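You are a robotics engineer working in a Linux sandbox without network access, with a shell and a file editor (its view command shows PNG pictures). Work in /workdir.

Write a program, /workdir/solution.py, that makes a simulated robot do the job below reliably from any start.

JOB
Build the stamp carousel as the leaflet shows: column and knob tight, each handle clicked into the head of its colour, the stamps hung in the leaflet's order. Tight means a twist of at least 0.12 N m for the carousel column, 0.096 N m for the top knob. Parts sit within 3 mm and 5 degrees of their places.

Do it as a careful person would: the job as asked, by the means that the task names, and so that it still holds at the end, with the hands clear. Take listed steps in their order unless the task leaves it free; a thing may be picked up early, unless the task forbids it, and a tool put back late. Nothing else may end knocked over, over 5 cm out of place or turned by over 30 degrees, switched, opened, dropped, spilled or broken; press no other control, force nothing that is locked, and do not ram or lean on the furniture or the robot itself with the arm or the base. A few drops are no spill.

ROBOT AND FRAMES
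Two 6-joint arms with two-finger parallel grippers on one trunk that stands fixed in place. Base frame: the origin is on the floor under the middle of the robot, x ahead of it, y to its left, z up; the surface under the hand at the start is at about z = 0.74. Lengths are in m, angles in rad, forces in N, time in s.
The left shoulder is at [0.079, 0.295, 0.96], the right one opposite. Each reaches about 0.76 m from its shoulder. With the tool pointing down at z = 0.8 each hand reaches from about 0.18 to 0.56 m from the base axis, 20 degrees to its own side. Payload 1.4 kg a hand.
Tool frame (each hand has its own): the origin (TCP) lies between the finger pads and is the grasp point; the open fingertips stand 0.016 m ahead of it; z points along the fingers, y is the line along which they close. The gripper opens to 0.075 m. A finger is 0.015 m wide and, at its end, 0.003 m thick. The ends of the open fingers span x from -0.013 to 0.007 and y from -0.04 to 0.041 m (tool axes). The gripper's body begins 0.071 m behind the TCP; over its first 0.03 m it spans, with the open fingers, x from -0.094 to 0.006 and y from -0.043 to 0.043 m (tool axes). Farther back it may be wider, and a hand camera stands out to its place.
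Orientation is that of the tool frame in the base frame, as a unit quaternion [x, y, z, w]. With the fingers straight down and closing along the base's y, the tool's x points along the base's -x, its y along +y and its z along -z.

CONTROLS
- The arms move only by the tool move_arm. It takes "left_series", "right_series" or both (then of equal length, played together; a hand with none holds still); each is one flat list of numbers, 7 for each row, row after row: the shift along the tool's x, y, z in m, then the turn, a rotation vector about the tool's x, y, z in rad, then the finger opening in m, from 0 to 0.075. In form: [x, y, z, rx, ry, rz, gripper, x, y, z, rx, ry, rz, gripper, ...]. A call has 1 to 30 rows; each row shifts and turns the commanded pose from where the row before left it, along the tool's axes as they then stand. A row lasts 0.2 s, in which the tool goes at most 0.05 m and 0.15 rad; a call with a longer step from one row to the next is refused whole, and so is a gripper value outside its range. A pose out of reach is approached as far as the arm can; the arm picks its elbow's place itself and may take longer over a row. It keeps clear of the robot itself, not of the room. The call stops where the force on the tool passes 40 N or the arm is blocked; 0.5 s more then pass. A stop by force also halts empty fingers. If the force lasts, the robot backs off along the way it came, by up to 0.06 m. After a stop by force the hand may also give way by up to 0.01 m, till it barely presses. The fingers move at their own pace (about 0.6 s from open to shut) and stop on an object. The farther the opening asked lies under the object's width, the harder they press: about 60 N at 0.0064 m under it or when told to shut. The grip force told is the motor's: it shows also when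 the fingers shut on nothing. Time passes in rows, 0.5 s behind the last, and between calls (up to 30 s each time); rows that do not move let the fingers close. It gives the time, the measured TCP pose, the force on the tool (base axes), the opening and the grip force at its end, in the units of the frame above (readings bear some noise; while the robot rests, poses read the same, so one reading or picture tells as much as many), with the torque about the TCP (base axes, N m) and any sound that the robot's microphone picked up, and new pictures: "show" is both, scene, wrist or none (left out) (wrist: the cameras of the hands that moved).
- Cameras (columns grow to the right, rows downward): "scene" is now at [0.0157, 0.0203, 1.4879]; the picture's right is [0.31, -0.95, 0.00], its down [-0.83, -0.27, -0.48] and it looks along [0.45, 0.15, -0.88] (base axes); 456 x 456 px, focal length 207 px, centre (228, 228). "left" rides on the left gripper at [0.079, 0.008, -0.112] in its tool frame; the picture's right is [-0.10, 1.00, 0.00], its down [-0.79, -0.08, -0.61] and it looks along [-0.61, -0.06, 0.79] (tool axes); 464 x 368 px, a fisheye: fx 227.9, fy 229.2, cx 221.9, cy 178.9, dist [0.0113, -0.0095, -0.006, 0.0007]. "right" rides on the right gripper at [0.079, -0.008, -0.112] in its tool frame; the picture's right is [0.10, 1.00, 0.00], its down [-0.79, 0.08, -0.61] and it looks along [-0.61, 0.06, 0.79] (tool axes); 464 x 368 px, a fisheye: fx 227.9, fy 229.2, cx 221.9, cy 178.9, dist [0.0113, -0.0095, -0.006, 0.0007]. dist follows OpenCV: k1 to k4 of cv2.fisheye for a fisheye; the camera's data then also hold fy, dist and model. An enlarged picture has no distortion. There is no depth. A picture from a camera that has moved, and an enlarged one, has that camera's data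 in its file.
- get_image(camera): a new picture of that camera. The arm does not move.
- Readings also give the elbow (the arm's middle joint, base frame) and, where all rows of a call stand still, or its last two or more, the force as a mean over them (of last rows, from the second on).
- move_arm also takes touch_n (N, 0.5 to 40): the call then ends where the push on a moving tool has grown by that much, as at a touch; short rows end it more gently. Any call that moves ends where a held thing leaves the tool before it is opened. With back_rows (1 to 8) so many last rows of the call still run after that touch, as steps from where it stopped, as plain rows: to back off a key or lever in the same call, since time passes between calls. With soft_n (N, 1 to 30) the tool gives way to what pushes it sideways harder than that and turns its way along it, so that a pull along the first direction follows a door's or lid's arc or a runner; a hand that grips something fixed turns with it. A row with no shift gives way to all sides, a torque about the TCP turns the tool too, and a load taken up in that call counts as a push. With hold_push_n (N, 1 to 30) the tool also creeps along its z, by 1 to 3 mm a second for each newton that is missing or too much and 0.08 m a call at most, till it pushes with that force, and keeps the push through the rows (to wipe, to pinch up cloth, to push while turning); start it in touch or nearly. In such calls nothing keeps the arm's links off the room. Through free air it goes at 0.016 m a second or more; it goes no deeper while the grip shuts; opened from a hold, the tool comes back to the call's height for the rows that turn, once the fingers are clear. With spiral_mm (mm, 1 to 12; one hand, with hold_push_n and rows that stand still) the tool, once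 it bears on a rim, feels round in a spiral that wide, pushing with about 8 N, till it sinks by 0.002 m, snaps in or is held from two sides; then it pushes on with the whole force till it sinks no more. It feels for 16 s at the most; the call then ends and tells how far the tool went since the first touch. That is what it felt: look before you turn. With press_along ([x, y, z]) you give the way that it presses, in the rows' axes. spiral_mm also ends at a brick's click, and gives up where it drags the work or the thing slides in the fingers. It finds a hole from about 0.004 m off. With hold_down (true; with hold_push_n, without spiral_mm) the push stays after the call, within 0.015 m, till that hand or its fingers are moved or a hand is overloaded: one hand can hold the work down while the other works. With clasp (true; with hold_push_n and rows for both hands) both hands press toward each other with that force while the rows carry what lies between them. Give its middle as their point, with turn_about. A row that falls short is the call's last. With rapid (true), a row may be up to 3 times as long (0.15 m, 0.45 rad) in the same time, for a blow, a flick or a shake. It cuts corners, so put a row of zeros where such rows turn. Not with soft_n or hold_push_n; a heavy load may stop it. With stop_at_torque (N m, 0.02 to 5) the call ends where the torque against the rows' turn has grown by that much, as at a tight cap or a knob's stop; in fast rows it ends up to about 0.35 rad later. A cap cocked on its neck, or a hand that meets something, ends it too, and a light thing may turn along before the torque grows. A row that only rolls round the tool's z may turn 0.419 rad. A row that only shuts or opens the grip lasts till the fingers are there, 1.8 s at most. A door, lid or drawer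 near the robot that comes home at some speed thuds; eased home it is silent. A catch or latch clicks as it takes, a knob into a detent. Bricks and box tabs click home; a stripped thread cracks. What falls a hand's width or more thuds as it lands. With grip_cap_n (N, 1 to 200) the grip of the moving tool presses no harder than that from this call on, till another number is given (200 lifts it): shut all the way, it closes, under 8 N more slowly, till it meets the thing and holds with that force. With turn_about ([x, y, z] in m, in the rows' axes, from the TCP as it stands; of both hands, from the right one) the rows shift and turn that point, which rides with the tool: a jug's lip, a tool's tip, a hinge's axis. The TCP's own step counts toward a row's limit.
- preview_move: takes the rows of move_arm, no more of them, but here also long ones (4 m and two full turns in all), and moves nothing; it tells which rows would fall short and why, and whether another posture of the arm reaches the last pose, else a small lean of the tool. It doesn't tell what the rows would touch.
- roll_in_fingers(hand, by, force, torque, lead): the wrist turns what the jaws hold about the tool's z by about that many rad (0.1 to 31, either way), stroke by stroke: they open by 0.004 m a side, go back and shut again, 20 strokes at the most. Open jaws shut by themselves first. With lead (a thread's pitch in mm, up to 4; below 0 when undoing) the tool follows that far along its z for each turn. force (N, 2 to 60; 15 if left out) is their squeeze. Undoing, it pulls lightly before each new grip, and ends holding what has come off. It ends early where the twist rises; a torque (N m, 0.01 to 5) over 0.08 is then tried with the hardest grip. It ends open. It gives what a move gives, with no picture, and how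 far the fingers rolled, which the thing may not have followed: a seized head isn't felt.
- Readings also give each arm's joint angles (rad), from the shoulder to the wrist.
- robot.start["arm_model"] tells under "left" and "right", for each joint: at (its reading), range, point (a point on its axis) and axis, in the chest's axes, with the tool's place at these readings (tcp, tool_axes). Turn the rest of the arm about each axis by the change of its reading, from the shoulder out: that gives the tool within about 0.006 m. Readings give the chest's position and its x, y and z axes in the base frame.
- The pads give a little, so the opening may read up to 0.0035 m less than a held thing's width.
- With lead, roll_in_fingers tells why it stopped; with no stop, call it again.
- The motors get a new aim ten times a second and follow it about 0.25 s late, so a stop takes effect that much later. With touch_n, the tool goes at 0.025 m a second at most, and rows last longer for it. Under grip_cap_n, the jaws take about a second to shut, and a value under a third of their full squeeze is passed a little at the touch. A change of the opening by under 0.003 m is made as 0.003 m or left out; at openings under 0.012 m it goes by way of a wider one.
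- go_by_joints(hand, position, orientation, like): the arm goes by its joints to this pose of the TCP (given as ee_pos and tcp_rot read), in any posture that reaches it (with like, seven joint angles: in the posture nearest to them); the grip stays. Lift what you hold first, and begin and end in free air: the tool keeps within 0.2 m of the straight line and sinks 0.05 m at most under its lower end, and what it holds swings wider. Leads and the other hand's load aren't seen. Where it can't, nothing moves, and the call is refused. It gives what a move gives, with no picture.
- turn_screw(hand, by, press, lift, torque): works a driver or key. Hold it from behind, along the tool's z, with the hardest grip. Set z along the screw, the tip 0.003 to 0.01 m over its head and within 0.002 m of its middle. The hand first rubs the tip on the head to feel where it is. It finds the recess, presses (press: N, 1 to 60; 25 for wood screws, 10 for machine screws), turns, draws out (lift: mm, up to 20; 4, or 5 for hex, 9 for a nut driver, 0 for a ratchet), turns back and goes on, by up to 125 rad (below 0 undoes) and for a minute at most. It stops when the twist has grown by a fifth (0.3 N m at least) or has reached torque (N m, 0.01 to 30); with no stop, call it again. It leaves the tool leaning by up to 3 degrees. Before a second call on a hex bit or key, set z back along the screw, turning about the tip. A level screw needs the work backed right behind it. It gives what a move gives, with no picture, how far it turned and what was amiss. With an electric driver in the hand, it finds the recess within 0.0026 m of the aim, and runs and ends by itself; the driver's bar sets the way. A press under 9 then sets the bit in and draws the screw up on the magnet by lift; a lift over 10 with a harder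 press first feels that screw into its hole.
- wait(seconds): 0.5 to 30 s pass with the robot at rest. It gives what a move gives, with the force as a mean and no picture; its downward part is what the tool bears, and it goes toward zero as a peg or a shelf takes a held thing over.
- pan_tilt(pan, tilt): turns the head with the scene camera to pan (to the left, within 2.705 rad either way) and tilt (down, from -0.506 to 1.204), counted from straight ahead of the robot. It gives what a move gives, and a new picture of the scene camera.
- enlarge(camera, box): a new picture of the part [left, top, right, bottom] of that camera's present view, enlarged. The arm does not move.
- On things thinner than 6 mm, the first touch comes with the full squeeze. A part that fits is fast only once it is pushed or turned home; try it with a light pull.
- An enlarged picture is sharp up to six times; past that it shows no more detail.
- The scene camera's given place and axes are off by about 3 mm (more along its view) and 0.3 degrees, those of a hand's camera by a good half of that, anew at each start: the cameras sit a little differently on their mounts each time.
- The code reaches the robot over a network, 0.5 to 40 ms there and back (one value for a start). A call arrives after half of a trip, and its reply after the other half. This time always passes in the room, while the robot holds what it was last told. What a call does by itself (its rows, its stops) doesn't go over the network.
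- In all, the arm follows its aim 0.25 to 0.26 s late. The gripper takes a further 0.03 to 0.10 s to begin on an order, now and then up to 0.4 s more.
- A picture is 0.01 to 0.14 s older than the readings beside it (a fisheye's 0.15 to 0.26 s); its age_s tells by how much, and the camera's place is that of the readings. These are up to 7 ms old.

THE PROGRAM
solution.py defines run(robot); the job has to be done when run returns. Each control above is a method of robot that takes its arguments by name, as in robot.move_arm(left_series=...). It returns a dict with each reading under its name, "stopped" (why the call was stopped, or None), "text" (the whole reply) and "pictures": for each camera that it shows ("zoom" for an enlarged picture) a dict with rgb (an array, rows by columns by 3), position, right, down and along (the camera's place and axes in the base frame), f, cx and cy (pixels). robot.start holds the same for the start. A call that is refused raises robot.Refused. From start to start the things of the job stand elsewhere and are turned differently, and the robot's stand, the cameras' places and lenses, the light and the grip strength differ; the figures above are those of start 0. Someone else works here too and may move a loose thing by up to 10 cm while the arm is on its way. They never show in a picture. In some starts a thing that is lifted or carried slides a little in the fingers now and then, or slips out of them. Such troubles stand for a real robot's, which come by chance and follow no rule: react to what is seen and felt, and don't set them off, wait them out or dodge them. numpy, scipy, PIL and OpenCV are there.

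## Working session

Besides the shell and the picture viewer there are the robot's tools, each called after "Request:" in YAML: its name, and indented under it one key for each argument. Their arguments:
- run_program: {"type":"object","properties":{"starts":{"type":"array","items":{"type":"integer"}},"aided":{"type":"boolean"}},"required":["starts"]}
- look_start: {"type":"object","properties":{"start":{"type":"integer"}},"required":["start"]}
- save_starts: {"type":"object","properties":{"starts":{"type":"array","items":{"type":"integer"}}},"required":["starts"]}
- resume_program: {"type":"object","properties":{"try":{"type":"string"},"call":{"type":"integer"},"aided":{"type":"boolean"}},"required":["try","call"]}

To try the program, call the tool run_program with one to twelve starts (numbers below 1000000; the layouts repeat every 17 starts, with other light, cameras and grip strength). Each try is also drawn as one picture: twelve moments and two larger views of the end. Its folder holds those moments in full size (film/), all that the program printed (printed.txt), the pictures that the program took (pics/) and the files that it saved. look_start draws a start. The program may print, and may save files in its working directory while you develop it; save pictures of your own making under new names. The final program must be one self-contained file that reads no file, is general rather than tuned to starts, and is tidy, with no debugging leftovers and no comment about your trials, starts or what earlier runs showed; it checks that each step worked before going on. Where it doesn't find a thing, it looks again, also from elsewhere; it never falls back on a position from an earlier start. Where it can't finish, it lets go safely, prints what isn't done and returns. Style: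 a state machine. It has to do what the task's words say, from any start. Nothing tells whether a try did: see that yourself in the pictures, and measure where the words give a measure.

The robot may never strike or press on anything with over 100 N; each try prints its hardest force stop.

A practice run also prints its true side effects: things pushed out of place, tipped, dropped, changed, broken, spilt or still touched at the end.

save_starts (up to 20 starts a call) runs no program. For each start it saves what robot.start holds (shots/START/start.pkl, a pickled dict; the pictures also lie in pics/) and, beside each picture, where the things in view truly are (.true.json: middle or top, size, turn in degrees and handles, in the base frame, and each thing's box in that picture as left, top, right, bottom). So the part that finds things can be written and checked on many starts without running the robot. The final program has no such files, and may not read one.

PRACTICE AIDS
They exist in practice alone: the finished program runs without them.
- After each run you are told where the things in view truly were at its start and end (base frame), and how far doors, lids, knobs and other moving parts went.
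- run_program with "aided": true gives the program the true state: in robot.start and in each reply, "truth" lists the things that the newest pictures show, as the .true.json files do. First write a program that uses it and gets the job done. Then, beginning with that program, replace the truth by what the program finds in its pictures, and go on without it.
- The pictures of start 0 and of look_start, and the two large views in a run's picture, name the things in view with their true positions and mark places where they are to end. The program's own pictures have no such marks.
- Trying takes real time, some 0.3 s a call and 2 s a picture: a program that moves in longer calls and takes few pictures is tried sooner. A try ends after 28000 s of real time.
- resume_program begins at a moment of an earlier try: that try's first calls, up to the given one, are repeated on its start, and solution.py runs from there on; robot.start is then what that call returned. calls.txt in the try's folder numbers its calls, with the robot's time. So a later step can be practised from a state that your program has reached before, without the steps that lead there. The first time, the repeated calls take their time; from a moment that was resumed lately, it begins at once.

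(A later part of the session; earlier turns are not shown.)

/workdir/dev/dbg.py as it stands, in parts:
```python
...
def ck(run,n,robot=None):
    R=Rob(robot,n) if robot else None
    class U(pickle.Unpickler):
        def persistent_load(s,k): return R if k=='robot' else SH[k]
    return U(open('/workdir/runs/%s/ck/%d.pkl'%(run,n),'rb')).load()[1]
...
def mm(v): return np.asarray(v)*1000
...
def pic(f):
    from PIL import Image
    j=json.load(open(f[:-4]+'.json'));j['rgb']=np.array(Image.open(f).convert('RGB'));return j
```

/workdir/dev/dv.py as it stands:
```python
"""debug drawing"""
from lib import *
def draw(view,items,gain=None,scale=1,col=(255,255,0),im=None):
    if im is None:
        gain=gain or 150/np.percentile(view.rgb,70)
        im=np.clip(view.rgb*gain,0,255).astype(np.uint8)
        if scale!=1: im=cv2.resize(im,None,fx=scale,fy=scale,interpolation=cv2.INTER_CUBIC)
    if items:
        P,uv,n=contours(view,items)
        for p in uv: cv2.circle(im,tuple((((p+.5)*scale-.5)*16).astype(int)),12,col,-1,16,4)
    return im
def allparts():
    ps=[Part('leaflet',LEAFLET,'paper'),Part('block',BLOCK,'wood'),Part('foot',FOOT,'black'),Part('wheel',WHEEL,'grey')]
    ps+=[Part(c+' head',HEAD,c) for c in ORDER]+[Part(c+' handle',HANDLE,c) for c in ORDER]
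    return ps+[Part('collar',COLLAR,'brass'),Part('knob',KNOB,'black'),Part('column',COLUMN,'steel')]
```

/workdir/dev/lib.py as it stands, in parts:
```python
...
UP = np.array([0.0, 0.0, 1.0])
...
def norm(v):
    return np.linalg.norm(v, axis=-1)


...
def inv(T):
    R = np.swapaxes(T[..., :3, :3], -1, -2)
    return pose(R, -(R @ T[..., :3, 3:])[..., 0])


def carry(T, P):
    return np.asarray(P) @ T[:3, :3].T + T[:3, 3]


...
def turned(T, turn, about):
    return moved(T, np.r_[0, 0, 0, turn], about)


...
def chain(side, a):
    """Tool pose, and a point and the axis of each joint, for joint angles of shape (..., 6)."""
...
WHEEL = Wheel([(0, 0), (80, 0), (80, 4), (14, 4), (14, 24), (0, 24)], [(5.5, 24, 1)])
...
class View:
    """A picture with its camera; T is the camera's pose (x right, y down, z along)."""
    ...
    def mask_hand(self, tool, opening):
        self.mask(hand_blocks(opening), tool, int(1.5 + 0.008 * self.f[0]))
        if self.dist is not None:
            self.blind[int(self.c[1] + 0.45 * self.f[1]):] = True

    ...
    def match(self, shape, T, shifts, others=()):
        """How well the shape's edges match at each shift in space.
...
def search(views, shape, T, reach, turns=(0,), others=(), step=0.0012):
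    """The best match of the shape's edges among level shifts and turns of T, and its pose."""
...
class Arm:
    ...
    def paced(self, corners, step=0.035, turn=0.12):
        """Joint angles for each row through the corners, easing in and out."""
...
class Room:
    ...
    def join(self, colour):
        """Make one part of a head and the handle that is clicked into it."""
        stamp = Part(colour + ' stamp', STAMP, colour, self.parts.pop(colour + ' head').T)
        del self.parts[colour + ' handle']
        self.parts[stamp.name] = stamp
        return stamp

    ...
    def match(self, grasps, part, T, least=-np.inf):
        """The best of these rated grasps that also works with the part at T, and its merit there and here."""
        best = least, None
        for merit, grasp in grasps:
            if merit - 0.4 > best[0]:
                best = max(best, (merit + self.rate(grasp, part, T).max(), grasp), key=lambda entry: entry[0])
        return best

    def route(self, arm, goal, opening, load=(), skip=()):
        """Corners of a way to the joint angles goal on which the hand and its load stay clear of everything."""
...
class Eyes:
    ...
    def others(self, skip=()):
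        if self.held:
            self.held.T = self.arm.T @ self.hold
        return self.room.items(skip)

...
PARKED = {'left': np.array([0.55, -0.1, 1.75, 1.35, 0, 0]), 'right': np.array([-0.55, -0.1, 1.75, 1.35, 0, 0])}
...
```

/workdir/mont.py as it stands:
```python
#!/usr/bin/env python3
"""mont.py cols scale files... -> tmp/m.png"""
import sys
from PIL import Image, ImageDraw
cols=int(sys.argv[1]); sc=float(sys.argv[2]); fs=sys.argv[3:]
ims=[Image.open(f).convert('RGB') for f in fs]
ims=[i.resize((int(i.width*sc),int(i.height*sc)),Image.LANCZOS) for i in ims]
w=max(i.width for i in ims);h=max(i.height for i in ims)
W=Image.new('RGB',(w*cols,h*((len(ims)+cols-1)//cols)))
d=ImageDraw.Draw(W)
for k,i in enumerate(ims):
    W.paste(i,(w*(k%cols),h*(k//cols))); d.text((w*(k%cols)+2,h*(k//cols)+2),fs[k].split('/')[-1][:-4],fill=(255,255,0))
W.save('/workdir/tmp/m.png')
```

Request:
run_program:
  starts: [18,20,21,22,23,25]

```text
start 18: the program ran to its end; ended at 958 s after 495 calls; force stops 0; side effects: none; picture: runs/050_start18/film.png
truly, at the start (base frame, m): carousel foot middle [0.51, -0.04, 0.757], turned 93.0 degrees; stamp wheel middle [0.518, 0.316, 0.752], turned 177.0 degrees; brass collar middle [0.428, 0.088, 0.745], turned 137.0 degrees; stamp head middle [0.318, -0.199, 0.752], turned 176.0 degrees; stamp head middle [0.393, -0.025, 0.752], turned -3.0 degrees; stamp head middle [0.417, -0.193, 0.752], turned -134.0 degrees; stamp head middle [0.358, -0.126, 0.752], turned -45.0 degrees; stamp head middle [0.413, -0.122, 0.752], turned 12.0 degrees; stamp head middle [0.428, -0.358, 0.752], turned 51.0 degrees; carousel column middle [0.355, 0.236, 0.751], turned -179.0 degrees; top knob middle [0.452, 0.186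, 0.754], turned -18.0 degrees; stamp handle middle [0.357, -0.284, 0.752], turned -165.0 degrees; stamp handle middle [0.599, 0.133, 0.752], turned -155.0 degrees; stamp handle middle [0.515, 0.109, 0.752], turned -27.0 degrees; stamp handle middle [0.725, -0.24, 0.752], turned 107.0 degrees; stamp handle middle [0.547, -0.315, 0.752], turned -177.0 degrees
truly, at the end (base frame, m): carousel foot middle [0.378, 0.251, 0.757], turned 87.0 degrees; stamp wheel middle [0.455, 0.073, 0.752], turned 140.0 degrees; brass collar middle [0.346, -0.068, 0.745], turned 57.0 degrees; stamp head middle [0.318, -0.199, 0.752], turned 176.0 degrees; stamp head middle [0.393, -0.025, 0.752], turned -3.0 degrees; stamp head middle [0.417, -0.193, 0.752], turned -134.0 degrees; stamp head middle [0.358, -0.126, 0.752], turned -45.0 degrees; stamp head middle [0.413, -0.122, 0.752], turned 12.0 degrees; stamp head middle [0.428, -0.358, 0.752], turned 51.0 degrees; carousel column middle [0.378, 0.251, 0.833], turned 82.0 degrees; top knob middle [0.347, -0.008, 0.754], turned -48.0 degrees; stamp handle middle [0.357, -0.284, 0.752], turned -165.0 degrees; stamp handle middle [0.599, 0.133, 0.752], turned -155.0 degrees; stamp handle middle [0.529, 0.173, 0.752], turned -166.0 degrees; stamp handle middle [0.725, -0.24, 0.752], turned 107.0 degrees; stamp handle middle [0.547, -0.315, 0.752], turned -177.0 degrees
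[307] Setback: the column is not where it was
[339] Setback: the column is not where it was
[372] Setback: the column is not where it was
[393] Setback: the wheel is not where it was
[415] Setback: the column is not where it was
[446] Setback: the column is not where it was
[477] Setback: the column is not where it was
[495] Not done: wheel, collar, knob, red stamp, orange stamp, yellow stamp, green stamp, blue stamp, purple stamp
calls 495 robot 957 s real 1193 s

start 20: the program ran to its end; ended at 2128 s after 1162 calls; force stops 0; side effects: none; picture: runs/050_start20/film.png
truly, at the start (base frame, m): carousel foot middle [0.56, 0.157, 0.757], turned 130.0 degrees; stamp wheel middle [0.5, 0.452, 0.752], turned -113.0 degrees; brass collar middle [0.524, 0.293, 0.745], turned 112.0 degrees; stamp head middle [0.353, 0.045, 0.752], turned 151.0 degrees; stamp head middle [0.453, -0.115, 0.752], turned 91.0 degrees; stamp head middle [0.414, -0.044, 0.752], turned 169.0 degrees; stamp head middle [0.693, -0.081, 0.752], turned 49.0 degrees; stamp head middle [0.335, -0.048, 0.752], turned 5.0 degrees; stamp head middle [0.339, -0.209, 0.752], turned 106.0 degrees; carousel column middle [0.355, 0.197, 0.751], turned -180.0 degrees; top knob middle [0.408, 0.108, 0.754], turned 54.0 degrees; stamp handle middle [0.51, -0.184, 0.752], turned -123.0 degrees; stamp handle middle [0.438, -0.221, 0.752], turned -118.0 degrees; stamp handle middle [0.413, 0.05, 0.752], turned -73.0 degrees; stamp handle middle [0.705, -0.152, 0.752], turned 134.0 degrees; stamp handle middle [0.385, -0.125, 0.752], turned -97.0 degrees
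truly, at the end (base frame, m): carousel foot middle [0.425, 0.27, 0.757], turned 117.0 degrees; stamp wheel middle [0.425, 0.27, 0.869], turned -132.0 degrees; brass collar middle [0.425, 0.27, 0.887], turned 90.0 degrees; stamp head middle [0.368, 0.282, 0.819], turned 65.0 degrees; stamp head middle [0.386, 0.226, 0.819], turned -97.0 degrees; top knob middle [0.425, 0.27, 0.907], turned 174.0 degrees; stamp handle middle [0.482, 0.257, 0.853], turned -38.0 degrees; stamp handle middle [0.464, 0.312, 0.853], turned -58.0 degrees; stamp handle middle [0.408, 0.327, 0.853], turned -142.0 degrees; stamp handle middle [0.368, 0.282, 0.853], turned -109.0 degrees; stamp handle middle [0.386, 0.226, 0.853], turned 133.0 degrees; stamp handle middle [0.442, 0.215, 0.853], turned 130.0 degrees; care tray middle [0.46, 0.72, 0.755], turned -90.0 degrees
[1162] The stamp carousel is built.
calls 1162 robot 2127 s real 2624 s

start 21: the program ran to its end; ended at 1911 s after 1007 calls; force stops 0; side effects: none; picture: runs/050_start21/film.png
truly, at the start (base frame, m): carousel foot middle [0.387, 0.126, 0.757], turned -2.0 degrees; stamp wheel middle [0.299, 0.315, 0.752], turned 163.0 degrees; brass collar middle [0.258, 0.153, 0.745], turned 158.0 degrees; stamp head middle [0.671, -0.225, 0.752], turned 176.0 degrees; stamp head middle [0.35, -0.127, 0.752], turned 40.0 degrees; stamp head middle [0.426, -0.242, 0.752], turned 107.0 degrees; stamp head middle [0.478, 0.027, 0.752], turned -60.0 degrees; stamp head middle [0.212, 0.028, 0.752], turned -135.0 degrees; stamp head middle [0.274, -0.081, 0.752], turned 103.0 degrees; carousel column middle [0.453, 0.272, 0.751], turned -21.0 degrees; top knob middle [0.244, 0.1, 0.754], turned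 -51.0 degrees; stamp handle middle [0.275, 0.003, 0.752], turned -171.0 degrees; stamp handle middle [0.268, -0.212, 0.752], turned -129.0 degrees; stamp handle middle [0.332, 0.025, 0.752], turned 174.0 degrees; stamp handle middle [0.397, 0.025, 0.752], turned 149.0 degrees; stamp handle middle [0.493, -0.248, 0.752], turned -80.0 degrees
truly, at the end (base frame, m): carousel foot middle [0.412, 0.215, 0.757], turned -3.0 degrees; stamp wheel middle [0.412, 0.215, 0.869], turned 107.0 degrees; brass collar middle [0.412, 0.215, 0.887], turned -141.0 degrees; stamp head middle [0.357, 0.228, 0.819], turned -25.0 degrees; stamp head middle [0.374, 0.173, 0.819], turned -77.0 degrees; stamp head middle [0.43, 0.159, 0.819], turned 121.0 degrees; top knob middle [0.412, 0.215, 0.907], turned 106.0 degrees; stamp handle middle [0.47, 0.202, 0.853], turned 133.0 degrees; stamp handle middle [0.452, 0.258, 0.853], turned -22.0 degrees; stamp handle middle [0.395, 0.271, 0.853], turned -86.0 degrees; stamp handle middle [0.357, 0.228, 0.853], turned -83.0 degrees; stamp handle middle [0.374, 0.173, 0.853], turned -2.0 degrees; stamp handle middle [0.43, 0.159, 0.853], turned 71.0 degrees; care tray middle [0.36, 0.67, 0.755], turned -90.0 degrees
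[469] Setback: the red head is not where it was
[534] Setback: the left arm did not get to where it was sent
[1007] The stamp carousel is built.
calls 1007 robot 1911 s real 2459 s

start 22: the program ran to its end; ended at 808 s after 432 calls; force stops 0; side effects: none; picture: runs/050_start22/film.png
truly, at the start (base frame, m): carousel foot middle [0.43, 0.06, 0.757], turned -90.0 degrees; stamp wheel middle [0.499, 0.358, 0.752], turned 92.0 degrees; brass collar middle [0.489, -0.031, 0.745], turned 43.0 degrees; stamp head middle [0.275, -0.259, 0.752], turned 141.0 degrees; stamp head middle [0.398, -0.137, 0.752], turned 76.0 degrees; stamp head middle [0.341, 0.028, 0.752], turned -116.0 degrees; stamp head middle [0.394, -0.283, 0.752], turned 13.0 degrees; stamp head middle [0.399, -0.048, 0.752], turned 156.0 degrees; stamp head middle [0.34, -0.17, 0.752], turned -71.0 degrees; carousel column middle [0.34, 0.243, 0.751], turned -170.0 degrees; top knob middle [0.535, 0.038, 0.754], turned 142.0 degrees; stamp handle middle [0.273, 0.115, 0.752], turned 165.0 degrees; stamp handle middle [0.55, 0.181, 0.752], turned -38.0 degrees; stamp handle middle [0.471, 0.206, 0.752], turned -86.0 degrees; stamp handle middle [0.55, -0.039, 0.752], turned 176.0 degrees; stamp handle middle [0.702, -0.242, 0.752], turned 119.0 degrees
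truly, at the end (base frame, m): carousel foot middle [0.356, 0.302, 0.757], turned -89.0 degrees; stamp wheel middle [0.384, 0.14, 0.752], turned 120.0 degrees; brass collar middle [0.489, -0.031, 0.745], turned 43.0 degrees; stamp head middle [0.275, -0.259, 0.752], turned 141.0 degrees; stamp head middle [0.398, -0.137, 0.752], turned 76.0 degrees; stamp head middle [0.341, 0.028, 0.752], turned -116.0 degrees; stamp head middle [0.394, -0.283, 0.752], turned 13.0 degrees; stamp head middle [0.399, -0.048, 0.752], turned 156.0 degrees; stamp head middle [0.34, -0.17, 0.752], turned -71.0 degrees; carousel column middle [0.356, 0.302, 0.833], turned 92.0 degrees; top knob middle [0.535, 0.038, 0.754], turned 142.0 degrees; stamp handle middle [0.328, -0.081, 0.752], turned -11.0 degrees; stamp handle middle [0.55, 0.181, 0.752], turned -38.0 degrees; stamp handle middle [0.478, 0.207, 0.752], turned -11.0 degrees; stamp handle middle [0.55, -0.039, 0.752], turned 176.0 degrees; stamp handle middle [0.702, -0.242, 0.752], turned 119.0 degrees
[245] Setback: the column is not where it was
[277] Setback: the column is not where it was
[307] Setback: the column is not where it was
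[338] Setback: the column is not where it was
[367] Setback: the column is not where it was
[387] Setback: the wheel is not where it was
[414] Setback: the column is not where it was
[432] Not done: wheel, collar, knob, red stamp, orange stamp, yellow stamp, green stamp, blue stamp, purple stamp
calls 432 robot 808 s real 1000 s

start 23: the program ran to its end; ended at 864 s after 472 calls; force stops 0; side effects: none; picture: runs/050_start23/film.png
truly, at the start (base frame, m): carousel foot middle [0.527, 0.201, 0.757], turned -79.0 degrees; stamp wheel middle [0.398, 0.403, 0.752], turned -144.0 degrees; brass collar middle [0.469, 0.018, 0.745], turned 163.0 degrees; stamp head middle [0.318, -0.091, 0.752], turned 168.0 degrees; stamp head middle [0.369, -0.183, 0.752], turned -163.0 degrees; stamp head middle [0.412, 0.251, 0.752], turned 98.0 degrees; stamp head middle [0.614, -0.188, 0.752], turned 108.0 degrees; stamp head middle [0.375, -0.068, 0.752], turned 123.0 degrees; stamp head middle [0.445, 0.076, 0.752], turned 151.0 degrees; carousel column middle [0.323, 0.113, 0.751], turned -176.0 degrees; top knob middle [0.549, 0.367, 0.754], turned 134.0 degrees; stamp handle middle [0.444, -0.157, 0.752], turned -13.0 degrees; stamp handle middle [0.524, -0.187, 0.752], turned 47.0 degrees; stamp handle middle [0.592, 0.025, 0.778], turned -90.0 degrees; stamp handle middle [0.319, -0.005, 0.752], turned 124.0 degrees; stamp handle middle [0.708, -0.103, 0.752], turned -102.0 degrees
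truly, at the end (base frame, m): carousel foot middle [0.393, 0.247, 0.757], turned -83.0 degrees; stamp wheel middle [0.387, 0.397, 0.752], turned -130.0 degrees; brass collar middle [0.469, 0.018, 0.745], turned 163.0 degrees; stamp head middle [0.318, -0.091, 0.752], turned 168.0 degrees; stamp head middle [0.369, -0.183, 0.752], turned -163.0 degrees; stamp head middle [0.449, -0.053, 0.752], turned 68.0 degrees; stamp head middle [0.614, -0.188, 0.752], turned 108.0 degrees; stamp head middle [0.375, -0.068, 0.752], turned 123.0 degrees; stamp head middle [0.445, 0.076, 0.752], turned 151.0 degrees; carousel column middle [0.393, 0.247, 0.833], turned -128.0 degrees; top knob middle [0.549, 0.367, 0.754], turned 134.0 degrees; stamp handle middle [0.444, -0.157, 0.752], turned -13.0 degrees; stamp handle middle [0.524, -0.187, 0.752], turned 47.0 degrees; stamp handle middle [0.592, 0.025, 0.778], turned -90.0 degrees; stamp handle middle [0.319, -0.005, 0.752], turned 124.0 degrees; stamp handle middle [0.708, -0.103, 0.752], turned -102.0 degrees
[272] Setback: the wheel is not in the fingers as it was
[303] Setback: the column is not where it was
[332] Setback: the column is not where it was
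[363] Setback: the column is not where it was
[397] Setback: the column is not where it was
[425] Setback: the left arm stopped: stopped in row 6 (left hand): the held thing left the tool; the commanded pose is now the measured one
[453] Setback: the column is not where it was
[472] Not done: wheel, collar, knob, red stamp, orange stamp, yellow stamp, green stamp, blue stamp, purple stamp
calls 472 robot 864 s real 1084 s

start 25: the program ran to its end; ended at 1739 s after 962 calls; force stops 0; side effects: none; picture: runs/050_start25/film.png
truly, at the start (base frame, m): carousel foot middle [0.496, 0.145, 0.757], turned 86.0 degrees; stamp wheel middle [0.439, 0.347, 0.752], turned 61.0 degrees; brass collar middle [0.313, 0.012, 0.745], turned -18.0 degrees; stamp head middle [0.463, 0.017, 0.752], turned -175.0 degrees; stamp head middle [0.312, 0.2, 0.752], turned 164.0 degrees; stamp head middle [0.333, -0.178, 0.752], turned -82.0 degrees; stamp head middle [0.71, -0.163, 0.752], turned -47.0 degrees; stamp head middle [0.285, -0.047, 0.752], turned 137.0 degrees; carousel column middle [0.519, 0.023, 0.751], turned -46.0 degrees; top knob middle [0.377, 0.19, 0.754], turned 101.0 degrees; stamp handle middle [0.374, 0.081, 0.752], turned -115.0 degrees; stamp handle middle [0.399, -0.111, 0.752], turned -105.0 degrees; stamp handle middle [0.397, -0.236, 0.752], turned -153.0 degrees; stamp handle middle [0.263, 0.125, 0.752], turned 50.0 degrees; stamp handle middle [0.401, -0.008, 0.752], turned 58.0 degrees; stamp handle middle [0.587, -0.161, 0.752], turned -96.0 degrees
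truly, at the end (base frame, m): carousel foot middle [0.422, 0.195, 0.757], turned 88.0 degrees; stamp wheel middle [0.421, 0.195, 0.87], turned 37.0 degrees; stamp head middle [0.466, 0.23, 0.817], turned -112.0 degrees; stamp head middle [0.411, 0.252, 0.819], turned -84.0 degrees; stamp head middle [0.71, -0.164, 0.752], turned -47.0 degrees; stamp head middle [0.651, -0.225, 0.752], turned 119.0 degrees; stamp head middle [0.285, -0.047, 0.752], turned 137.0 degrees; carousel column middle [0.422, 0.195, 0.833], turned 179.0 degrees; top knob middle [0.422, 0.195, 0.907], turned -163.0 degrees; stamp handle middle [0.474, 0.173, 0.852], turned -171.0 degrees; stamp handle middle [0.468, 0.23, 0.851], turned -44.0 degrees; stamp handle middle [0.413, 0.253, 0.853], turned 80.0 degrees; stamp handle middle [0.71, -0.164, 0.787], turned -116.0 degrees; stamp handle middle [0.401, -0.008, 0.752], turned 58.0 degrees; stamp handle middle [0.587, -0.161, 0.752], turned -96.0 degrees; care tray middle [0.41, 0.67, 0.755], turned -90.0 degrees
[146] Setback: the foot is not where it was
[899] Setback: no way to press the green handle home
[908] Setback: no way to press the green handle home
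[917] Setback: no way to press the green handle home
[926] Setback: no way to press the green handle home
[935] Setback: no way to press the green handle home
[944] Setback: no way to press the green handle home
[953] Setback: no way to press the green handle home
[962] Not done: green stamp, blue stamp, purple stamp
calls 962 robot 1739 s real 2112 s
```

```bash
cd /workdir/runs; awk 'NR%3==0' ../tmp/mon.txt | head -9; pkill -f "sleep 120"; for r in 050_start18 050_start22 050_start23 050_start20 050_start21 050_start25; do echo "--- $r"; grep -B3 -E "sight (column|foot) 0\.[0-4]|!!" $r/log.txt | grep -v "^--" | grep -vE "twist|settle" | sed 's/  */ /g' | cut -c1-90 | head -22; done
```

```text
06:41:06 13 937.633 126.8 
06:47:06 13 848.309 81.8 
06:53:06 13 999.945 63.9 
06:59:06 7 444.195 24.9 
07:05:06 7 461.055 26.6 
07:11:06 7 444.988 28.5 
07:17:07 5 308.355 18.5 
07:23:07 1 17.5586 0.3 
--- 050_start18
 [302] took: opening 26.0 (width 28.0)
 [306] locate(0) 0.86 [-0.3 0.6 0.2 -0.4 1.3 2.2]
 [307] hold 0.95 [-0.1 -0.2 -0. 0.8 0.3 -1.8]
 [307] sight column 0.30 [0. 0. 0. 0.]
!! [307] Setback: the column is not where it was
 [334] took: opening 26.2 (width 28.0)
 [338] locate(0) 0.90 [-0.3 0.5 0.1 0.6 2. 0.5]
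 [339] hold 0.92 [-0.6 -0.2 0. 1.5 -0.2 -1. ]
 [339] sight column 0.30 [0. 0. 0. 0.]
!! [339] Setback: the column is not where it was
 [367] took: opening 26.2 (width 28.0)
 [371] locate(0) 0.90 [ 0.2 0.4 0.5 -1.4 0.1 1.8]
 [372] hold 0.89 [-0.1 -0.3 0. 1.1 0.3 -1.3]
 [372] sight column 0.30 [0. 0. 0. 0.]
!! [372] Setback: the column is not where it was
 [393] locate(12) 0.41 [-0.4 0.1 -1.5 1.8 -3.4 0. ]
 [393] sight wheel 0.30 [0. 0. 0. 0.]
 [393] took: opening 38.0 (width 28.0)
!! [393] Setback: the wheel is not where it was
 [411] took: opening 26.8 (width 28.0)
 [414] locate(0) 0.87 [ 0.1 0.2 0.1 -0.5 1.1 -0.5]
 [415] hold 0.85 [ 0.2 -0.2 0. 0.9 0.7 -1. ]
--- 050_start22
 [240] took: opening 26.3 (width 28.0)
 [244] locate(0) 0.84 [-0.4 0.1 -0.1 -1.8 2.3 1.2]
 [245] hold 0.93 [ 0.6 0. 0. -0.9 -0.4 -1.9]
 [245] sight column 0.30 [0. 0. 0. 0.]
!! [245] Setback: the column is not where it was
 [273] took: opening 26.3 (width 28.0)
 [276] locate(0) 0.84 [-0.1 0.2 0. -2.1 1.7 2.5]
 [277] hold 0.93 [-0.2 -0.1 0. 2. 0.2 -2.2]
 [277] sight column 0.30 [0. 0. 0. 0.]
!! [277] Setback: the column is not where it was
 [303] took: opening 26.3 (width 28.0)
 [306] locate(0) 0.82 [-0.2 0.4 -0.1 -2.3 1.3 2.8]
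 [307] hold 0.92 [-0.3 -0.1 0. 0.3 0.7 -0.7]
 [307] sight column 0.30 [0. 0. 0. 0.]
!! [307] Setback: the column is not where it was
 [334] took: opening 26.3 (width 28.0)
 [337] locate(0) 0.83 [-0. 0.6 0. -1.3 0.7 2.9]
 [338] hold 0.94 [-0.4 -0.1 0. 1.1 0.2 -2.1]
 [338] sight column 0.30 [0. 0. 0. 0.]
!! [338] Setback: the column is not where it was
 [363] took: opening 26.3 (width 28.0)
 [366] locate(0) 0.84 [-0.2 0.4 -0.2 -1.2 1.5 1.7]
--- 050_start23
 [267] took: opening 25.6 (width 28.0)
 [271] locate(0) 0.96 [-0. 0.1 -0.3 1.4 0.4 -1.2]
!! [272] Setback: the wheel is not in the fingers as it was
 [298] took: opening 26.2 (width 28.0)
 [302] locate(0) 0.96 [ 0.6 0.6 -0.4 2.9 -1.4 0.4]
 [303] hold 0.70 [-0.5 0.1 -0. 0.7 -0.6 -0.1]
 [303] sight column 0.30 [0. 0. 0. 0.]
!! [303] Setback: the column is not where it was
 [327] took: opening 26.2 (width 28.0)
 [331] locate(0) 0.96 [ 0.5 0.8 -0.1 2.3 -0.6 2.9]
 [332] hold 0.88 [-0.2 -0. -0. -0.4 0.1 1.5]
 [332] sight column 0.30 [0. 0. 0. 0.]
!! [332] Setback: the column is not where it was
 [358] took: opening 26.2 (width 28.0)
 [362] locate(0) 0.98 [ 0.3 0.6 -0.1 2.1 -0.5 0.7]
 [363] hold 0.91 [-0.4 -0. -0. 0.1 0. 1.4]
 [363] sight column 0.30 [0. 0. 0. 0.]
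!! [363] Setback: the column is not where it was
 [392] took: opening 26.2 (width 28.0)
 [396] locate(0) 0.95 [ 0.1 -0.1 -0. 0.1 0. -0.3]
 [397] hold 0.91 [-0.3 -0. 0. 0.1 -0.9 1. ]
 [397] sight column 0.30 [0. 0. 0. 0.]
--- 050_start20
== [1152] LOOK [] robot 2121 s, real 2614 s
 [1162] sight foot 0.89 [ 0.1 0. -0. 0.1]
 [1162] wheel tilt 5 stamps [ 0.1 -0. 0. ] [-0.3 -0.1 -0. ] [ 1.8 -1.1 0.1] [ 0.2 -0.5 0. 
!! [1162] The stamp carousel is built.
--- 050_start21
 [469] locate(12) 0.62 [ 1.4 0.2 1. -0.5 -7.3 8.4]
 [469] sight red head 0.43 [-0. -0.2 -0. 0. ]
 [469] took: opening 40.0 (width 30.0)
!! [469] Setback: the red head is not where it was
 [528] lower 19.7 (1.0,) -> [-4.4 2.9 15.7] [ 12.6 -12.9]
 [529] lower 14.7 (1.0,) -> [-3.6 1.3 16. ] [13.4 -1.3]
== [532] LOOK ['red stamp'] robot 1105 s, real 1465 s
!! [534] Setback: the left arm did not get to where it was sent
== [997] LOOK [] robot 1905 s, real 2448 s
 [1007] sight foot 0.84 [ 0. -0.1 -0. -0.1]
 [1007] wheel tilt 22 stamps [0.5 0.4 0. ] [0.2 0.5 0. ] [-0.1 -0.2 -0. ] [-1.5 0.1 0. ] [
!! [1007] The stamp carousel is built.
--- 050_start25
== [144] SLIDE_FOOT ['column'] robot 290 s, real 388 s
 [144] take foot left grip 0 lean 15 merit -1.35 at [495.2 141.6 740. ]
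 [146] locate(0) 0.75 [-0.5 0.7 -0.6 -2.2 0.3 -0.1]
 [146] sight foot 0.30 [0. 0. 0. 0.]
 [146] took: opening 17.9 (width 7.8)
!! [146] Setback: the foot is not where it was
 [899] sight foot 0.91 [-0. 0. -0. -0.1]
 [899] wheel tilt 61 stamps [-0.5 0.5 0. ] [ 0.5 -0. 0. ] [-0. 0.4 -0. ]
== [899] PRESS ['green stamp'] robot 1712 s, real 2056 s
!! [899] Setback: no way to press the green handle home
 [908] sight foot 0.92 [ 0. 0. -0. -0.1]
 [908] wheel tilt 61 stamps [-0.5 0.5 0. ] [ 0.5 -0. 0. ] [-0. 0.4 -0. ]
== [908] PRESS ['green stamp'] robot 1716 s, real 2064 s
!! [908] Setback: no way to press the green handle home
 [917] sight foot 0.92 [ 0. -0. -0. -0.]
 [917] wheel tilt 61 stamps [-0.5 0.4 0. ] [ 0.5 -0.1 0. ] [-0. 0.3 -0. ]
== [917] PRESS ['green stamp'] robot 1720 s, real 2072 s
!! [917] Setback: no way to press the green handle home
 [926] sight foot 0.91 [ 0. -0. -0. -0.1]
 [926] wheel tilt 61 stamps [-0.5 0.4 0. ] [ 0.5 -0.1 0. ] [-0. 0.3 -0. ]
== [926] PRESS ['green stamp'] robot 1724 s, real 2080 s
!! [926] Setback: no way to press the green handle home
```

```bash
cd /workdir/runs; cat > ../dev/summ.py <<'E'
import sys,re,glob,numpy as np
for d in sorted(glob.glob('/workdir/runs/%s*'%sys.argv[1])):
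    out=[];L=open(d+'/log.txt').read().splitlines();att=0
    for i,l in enumerate(L):
        s=re.sub(r' +',' ',l).strip().replace('[ ','[').replace('. ',' ').replace('-0 ','0 ');v=[float(x) for x in re.findall(r'-?\d+\.\d*',l)]
        if l.startswith('!!') or 'STOPPED' in l or 'Traceback' in l or 'Error' in l or 'sought' in l or 'confirm moved' in l and max(map(abs,v[:3]))>2.5 or 'heard' in l and 'snap' not in l: out.append(s[:100])
        elif 'locate' in l and not ('locate' in L[i+1] and L[i+1].split()[0]==l.split()[0]) and not l.startswith('  [%s'%'x') and int(re.findall(r'\d+',l)[0])>45 and (v[0]<.62 or np.linalg.norm(v[1:4])>3): out.append(s)
        elif ' sight ' in l and (v[0]<.62 or np.linalg.norm(v[1:4])>2.5): out.append(s)
        elif ' hold ' in l and (v[0]<.6 or np.linalg.norm(v[1:4])>2.5): out.append(s)
        elif 'settle' in l and np.linalg.norm(v[:2])>2.2: out.append(s)
        elif ' take ' in l and v[0]<-2: out.append(s)
        if re.search(r'lower (30.3|126.0|138.0|19.7) \(1.0',l):
            att+=1
            if v[4]<v[0]+2:
                if att>2: out.append('%s entered at attempt %d'%(' '.join(s.split()[:3]),att))
                att=0
    tl=[re.sub(r' +',' ',l) for l in L if 'wheel tilt' in l]
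    print('#',d.split('/')[-1],'\n  '+'\n  '.join(out[:int(sys.argv[2]) if len(sys.argv)>2 else 30]),'\n ',tl[-1] if tl else '')
E
python3 ../dev/summ.py 050_start2[015] 22; python3 /workdir/mont.py 3 0.8 050_start18/v/0393_0.jpg 050_start23/v/0272_0.jpg 050_start21/v/0469_0.jpg 050_start25/v/0146_0.jpg 050_start22/v/0245_1.jpg 050_start22/v/0387_0.jpg
```

```text
Traceback (most recent call last):
  File "/workdir/runs/../dev/summ.py", line 18, in <module>
    print('#',d.split('/')[-1],'\n  '+'\n  '.join(out[:int(sys.argv[2]) if len(sys.argv)>2 else 30]),'\n ',tl[-1] if tl else '')
                                                       ~~~^^^^^^^^^^^^^
ValueError: invalid literal for int() with base 10: '050_start21'
```

View /workdir/tmp/m.png

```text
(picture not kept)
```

```bash
cd /workdir/runs; python3 ../dev/summ.py '050_start2[015]' 14; echo; grep -E "^53[0-5] " 050_start21/moves.txt | cut -c1-170; sed -n '/\[267\] took/,/\[29[0-9]\] take/p;/\[42[0-9]\] took/,/\[44[0-9]\] take/p' 050_start23/log.txt | sed 's/  */ /g' | cut -c1-130; grep -E "^27[12] " 050_start23/pics.txt;  grep -E "^42[2-7] " 050_start23/moves.txt | cut -c1-170
```

```text
# 050_start20 
  [54] sight purple handle 0.94 [-3.4 1.7 0 -36.3]
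  [196] lower 30.3 entered at attempt 5
  [547] confirm moved red head [-3.5 -1.2 0 0 ]
  [547] confirm moved red handle [-4.1 -0.9 0 0 ]
  [588] confirm moved yellow handle [-7.6 -2.7 0 66.5]
  [602] sight orange handle 0.90 [-5.8 0.8 0 -54.3]
  [651] confirm moved orange head [-2.6 -1.6 0 0 ]
  [651] confirm moved orange handle [-3 -1 0 0.]
  [729] sight yellow handle 0.97 [3.7 -2.3 0 33 ]
  [810] hold 0.75 [1.1 0.2 -2.8 -0.7 -8.7 0.1]
  [1097] confirm moved purple head [-2.8 0.9 0 0 ]
  [1097] confirm moved purple handle [-3.1 0.5 0 0 ]
  [1128] settle(7) [-1.3 2.4 -3.6 10.5 -5.5 14.8]
  !! [1162] The stamp carousel is built. 
   [1162] wheel tilt 5 stamps [ 0.1 -0. 0. ] [-0.3 -0.1 -0. ] [ 1.8 -1.1 0.1] [ 0.2 -0.5 0. ] [-0.1 0.3 -0. ] [-1.3 -0.6 0. ]
# 050_start21 
  [291] lower 126.0 entered at attempt 5
  [348] lower 138.0 entered at attempt 5
  [469] sight red head 0.43 [0 -0.2 0 0 ]
  !! [469] Setback: the red head is not where it was
  [479] sought red head: (array([757.9, -238.8, 752 ]), 'tilt 0', 'moved 83.8')
  [494] sight red head 0.87 [1.2 2.4 0 0 ]
  !! [534] Setback: the left arm did not get to where it was sent
  [544] confirm moved red head [-4.4 2.8 0 0 ]
  [544] confirm moved red handle [-4.1 3 0 0 ]
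  [693] sight yellow handle 0.88 [-3.9 -3.5 0 -29 ]
  [736] confirm moved yellow head [-2.2 -3.2 0 0 ]
  [736] confirm moved yellow handle [-2 -2.9 0 0 ]
  [806] confirm moved green head [-2.2 -2.6 0 0 ]
  [928] sight purple handle 0.94 [5 -3.2 0 54.7] 
   [1007] wheel tilt 22 stamps [0.5 0.4 0. ] [0.2 0.5 0. ] [-0.1 -0.2 -0. ] [-1.5 0.1 0. ] [-0.6 0.1 0. ] [ 0.1 0.1 -0. ]
# 050_start25 
  [108] sight green handle 0.84 [-3.4 -1.9 0 -28.8]
  [146] sight foot 0.30 [0 0 0 0.]
  !! [146] Setback: the foot is not where it was
  [156] sought foot: (array([450.2, 195.7, 740 ]), 'tilt 0', 'moved 70.4')
  [207] sight column 0.54 [1.5 -4.9 0 -13.7]
  [233] confirm moved orange handle [7.8 -2.4 0 -68.8]
  [233] confirm moved green handle [-7 -3.3 0 -65.7]
  [656] sight orange handle 0.86 [-5.1 -2.8 0 54.6]
  [700] lower 19.7 entered at attempt 3
  [715] confirm moved orange head [-0.7 -2.8 0 0 ]
  [715] confirm moved orange handle [-1 -2.8 0 0 ]
  [768] sight yellow handle 0.93 [-3.3 2.4 0 22.9]
  !! [899] Setback: no way to press the green handle home
  !! [908] Setback: no way to press the green handle home 
   [962] wheel tilt 61 stamps [-0.4 0.4 0. ] [ 0.5 -0.2 0. ] [-0. 0.3 -0. ]

530 l 1101.5 rows 1 a [-0.66, 0.54, 2.24, -0.54, -0.63, -0.4] short [-0.8 -1.5 -0.5  2.6 -1.9 -0.7] pull [ 2.5 -3.9 -3.9  2.2  0.7  3. ] 
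532 l 1105.4 rows 8 a [-0.58, 0.39, 2.33, -0.43, -0.7, -0.48] short [ -1.2  -0.2  10.8 -19.7   5.4  11.6] pull [  2.2  -2.3   7.  -18.6   6.9  13.5] 
533 l 1109.7 rows 27 a [-0.45, -0.42, 2.6, 0.37, -0.39, -0.03] short [1004.5  319.3 -848.4  977.6  385.8   32.4] pull [ 819.3  286.2 -820.9  919.4  334.2   31.6] 
535 l 1114.0 rows 12 a [0.55, -0.1, 1.75, 1.35, -0.0, 0.02] short [  1.6  -3.1  -0.4   2.3   3.  -21.8] pull [  4.4  -4.   -4.3   2.6   5.1 -15. ] 
 [267] took: opening 25.6 (width 28.0)
 [271] locate(0) 0.96 [-0. 0.1 -0.3 1.4 0.4 -1.2]
!! [272] Setback: the wheel is not in the fingers as it was
== [272] RECOVER ['wheel'] robot 551 s, real 683 s
 [273] put wheel at [385.4 398.9 740. ]
 [276] locate(0) 1.00 [-0.3 -0.5 0.3 -2.7 0.4 -0.8]
 [276] hold 0.67 [ -0.7 -0. 11.4 0.3 -30.2 -0.2]
 [281] locate(0) 0.78 [-0. -0.6 0.1 2.3 -0.9 -1.9]
 [281] sight wheel 0.91 [ 0. 0.2 -0. 42.9]
== [281] LOOK ['wheel'] robot 571 s, real 709 s
 [291] sight foot 1.00 [-0. 0. 0. -0.]
== [291] MOUNT ['wheel'] robot 576 s, real 718 s
 [291] take wheel left grip 0 lean 0 merit -0.36 at [385.1 398.7 740. ]
 [423] took: opening 26.2 (width 28.0)
 [424] STOPPED: stopped in row 6 (left hand): the held thing left the tool; the commanded pose is now the measured one
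!! [425] Setback: the left arm stopped: stopped in row 6 (left hand): the held thing left the tool; the commanded pose is now the 
== [425] RECOVER ['wheel'] robot 798 s, real 998 s
== [428] LOOK ['wheel'] robot 803 s, real 1002 s
 [438] sight foot 0.99 [ 0. -0. 0. -0.]
 [438] sought wheel: (array([389. , 394.8, 740. ]), 'tilt 0', None)
== [438] MOUNT ['wheel'] robot 807 s, real 1014 s
 [438] take wheel left grip 0 lean 0 merit -0.36 at [389. 394.8 740. ]
 [440] locate(0) 0.93 [-0.1 0.7 0.5 0.6 -1.7 3.5]
 [440] sight wheel 0.91 [ 0. 0. -0. -1.8]
 [443] settle(2) [ 0.2 0.8 0.4 -0.8 3. 7.4]
 [447] settle(3) [-0.1 -0.1 -0.4 5.5 2.6 -1.8]
 [448] took: opening 26.2 (width 28.0)
 [452] locate(0) 0.95 [ 0.3 0.1 -0.2 0.9 -0. 0.6]
 [453] hold 0.92 [-0.1 0.2 -0. 2.2 0.1 -1.5]
 [453] sight column 0.30 [0. 0. 0. 0.]
!! [453] Setback: the column is not where it was
== [453] RECOVER ['wheel'] robot 839 s, real 1047 s
 [454] put wheel at [385.4 398.9 740. ]
 [457] locate(0) 0.89 [-0. -0.1 -0.1 -0.1 0.3 -0. ]
 [457] hold 0.92 [ 0.3 -0.2 -0. 0.4 0.1 0.9]
 [462] locate(0) 0.93 [-0.2 0.2 0.7 0. 1. -0.5]
 [462] sight wheel 0.92 [-0. -0.1 0. -0.7]
== [462] LOOK ['wheel'] robot 859 s, real 1074 s
 [472] sight foot 1.00 [ 0. 0. 0. -0.]
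!! [472] Not done: wheel, collar, knob, red stamp, orange stamp, yellow stamp, green stamp, blue stamp, purple stamp
END real 1084
271 310_left.png
272 311_zoom.png
422 l 794.3 rows 5 a [0.31, 0.74, 1.73, 0.68, 0.01, 0.05] short [-1.3  3.8 -3.6  2.5  1.  -4.6] pull [ 1.   1.4 -7.2  5.1  5.1 -1. ] 
426 l 799.4 rows 1 a [0.31, 0.69, 1.71, 0.75, 0.01, 0.05] short [-1.4 -0.2 -0.2 -0.2  1.4  0. ] pull [ 0.9 -2.2 -4.   2.6  5.5  3.6] 
```

```bash
cd /workdir/dev; cat > t10.py <<'E'
from dbg import *
J=ck('050_start21',532);arm=J.left
R=J.room.route(arm,PARKED['left'],arm.grip);print(np.round(R,2).tolist());P=arm.paced(R)
T,pts,_=chain('left',P-arm.cal.x[12:18])
for k in range(0,len(P),2): print(k,np.round(P[k]-arm.cal.x[12:18],2).tolist(),mm(T[k,:3,3]),mm(pts[k,2]),mm(pts[k,3]))
print(mm(arm.cal.x[12:18]))
pickle.dump(np.vstack([arm.a,P])-arm.cal.x[12:18],open('/workdir/tmp/p533.pkl','wb'))
J=ck('050_start23',272);A=J.arm;D='/workdir/runs/050_start23/pics/'
v=View(pic(D+'310_left.png'),A.camera);z=View(pic(D+'311_zoom.png'));z.T=v.T@inv(v.told)@z.told
for x in (v,z): x.mask_hand(A.T,A.opening)
part,tool=J.held,A.T;others=J.others([part]);about=carry(part.T,J.grasp.height*UP)
slides = np.array([x * tool[:3, 0] + z * tool[:3, 2] for x in np.linspace(-0.012, 0.012, 25) for z in np.linspace(-0.012, 0.018, 21)])
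for tilt in np.linspace(-.2,.2,9):
    t=turned(part.T,tilt*tool[:3,1],about);ms=[x.match(WHEEL,t,slides,others) for x in (v,z)];print('%.2f'%tilt,[('%.2f'%m.max(),mm(slides[m.argmax()]@tool[:3,:3])) for m in ms+[sum(ms)]])
cv2.imwrite('/workdir/tmp/m.png',draw(v,[part.item],scale=1.5)[...,::-1])
E
python3 t10.py; sed -n '532,535p' ../runs/050_start21/calls.txt
```

```text
[[-0.66, 0.38, 2.29, -0.5, -0.82, -0.45], [-0.24, -0.46, 2.6, 0.47, -0.3, 0.01], [0.31, 0.0, 1.67, 1.37, 0.05, 0.02], [0.55, -0.1, 1.75, 1.35, 0.0, 0.0]]
0 [-0.59, 0.41, 2.32, -0.35, -0.69, -0.49] [340.5   1.3 821.1] [ 162.9  230.5 1202.6] [ 290.7  144.1 1003. ]
2 [-0.63, 0.4, 2.3, -0.38, -0.75, -0.47] [331.6 -20.9 835.4] [ 159.7  227.1 1202.9] [ 287.9  133.3 1006.9]
4 [-0.64, 0.35, 2.3, -0.35, -0.77, -0.43] [324.7 -26.2 853.6] [ 149.   233.5 1207.8] [ 284.1  132.4 1020.3]
6 [-0.57, 0.21, 2.35, -0.18, -0.68, -0.35] [328.   18.2 865.5] [ 122.5  260.  1218.4] [ 278.6  160.2 1047.2]
8 [-0.49, 0.04, 2.41, 0.01, -0.58, -0.26] [321.   70.4 875.6] [  87.1  285.7 1223.8] [ 266.   191.3 1073. ]
10 [-0.4, -0.13, 2.47, 0.2, -0.47, -0.17] [303.3 121.4 882.1] [  47.8  305.2 1221.9] [ 247.5  220.3 1093.3]
12 [-0.33, -0.28, 2.53, 0.38, -0.38, -0.09] [279.4 164.1 884.8] [  11.   316.6 1214.1] [ 227.   243.3 1106.4]
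14 [-0.26, -0.41, 2.58, 0.54, -0.3, -0.02] [251.5 200.1 884.7] [ -23.2  321.9 1201.8] [ 205.6  261.6 1114.4]
16 [-0.12, -0.34, 2.38, 0.76, -0.2, 0.0] [268.1 241.1 912.3] [  -6.7  308.2 1209.2] [ 236.8  278.2 1150.7]
18 [0.04, -0.2, 2.11, 1.03, -0.1, 0.0] [284.1 292.  950. ] [  27.   298.8 1218.6] [ 277.8  308.1 1193.5]
20 [0.19, -0.07, 1.85, 1.28, 0.0, 0.01] [284.8 344.1 988. ] [  61.1  300.2 1223.3] [ 308.6  348.5 1231.1]
22 [0.33, 0.01, 1.67, 1.46, 0.07, 0.01] [ 272.3  385.4 1016.2] [  81.2  307.4 1224. ] [ 317.6  389.3 1256.1]
24 [0.48, -0.05, 1.72, 1.45, 0.04, -0.01] [ 251.1  405.8 1018.4] [  65.8  303.  1223.7] [ 287.7  417.5 1259.7]
26 [0.55, -0.08, 1.74, 1.44, 0.02, -0.01] [ 239.9  414.6 1019.3] [  58.8  299.2 1223.1] [ 271.6  429.1 1261.1]
[  2.2 -18.6   8.7 -92.9 -21.4  12.4]
-0.20 [('0.23', array([ 3.,  0., 12.])), ('0.21', array([-7., -0., 18.])), ('0.29', array([-7., -0., 18.]))]
-0.15 [('0.26', array([ 2. ,  0. , 13.5])), ('0.30', array([-3.,  0., 12.])), ('0.40', array([-3.,  0., 12.]))]
-0.10 [('0.26', array([ 1. ,  0. , 13.5])), ('0.38', array([-3. ,  0. , 13.5])), ('0.50', array([-3. ,  0. , 13.5]))]
-0.05 [('0.25', array([ 0.,  0., 12.])), ('0.27', array([0., 0., 9.])), ('0.46', array([0., 0., 9.]))]
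0.00 [('0.26', array([-1.,  0., 12.])), ('0.44', array([ 0. ,  0. , 10.5])), ('0.67', array([ 0. ,  0. , 10.5]))]
0.05 [('0.24', array([-3. , -0. , 10.5])), ('0.28', array([ 0.,  0., 12.])), ('0.47', array([-1. ,  0. , 13.5]))]
0.10 [('0.23', array([-3.,  0., 12.])), ('0.21', array([ 1. ,  0. , 10.5])), ('0.35', array([-2. ,  0. , 16.5]))]
0.15 [('0.23', array([-3. ,  0. , 13.5])), ('0.25', array([ 1.,  0., 12.])), ('0.34', array([ 1.,  0., 12.]))]
0.20 [('0.22', array([-3. ,  0. , 16.5])), ('0.19', array([ 0.,  0., 15.])), ('0.32', array([-2.,  0., 18.]))]
532 1105.4 s move_arm
533 1109.7 s move_arm
534 1110.5 s go_by_joints
535 1114.0 s move_arm
```

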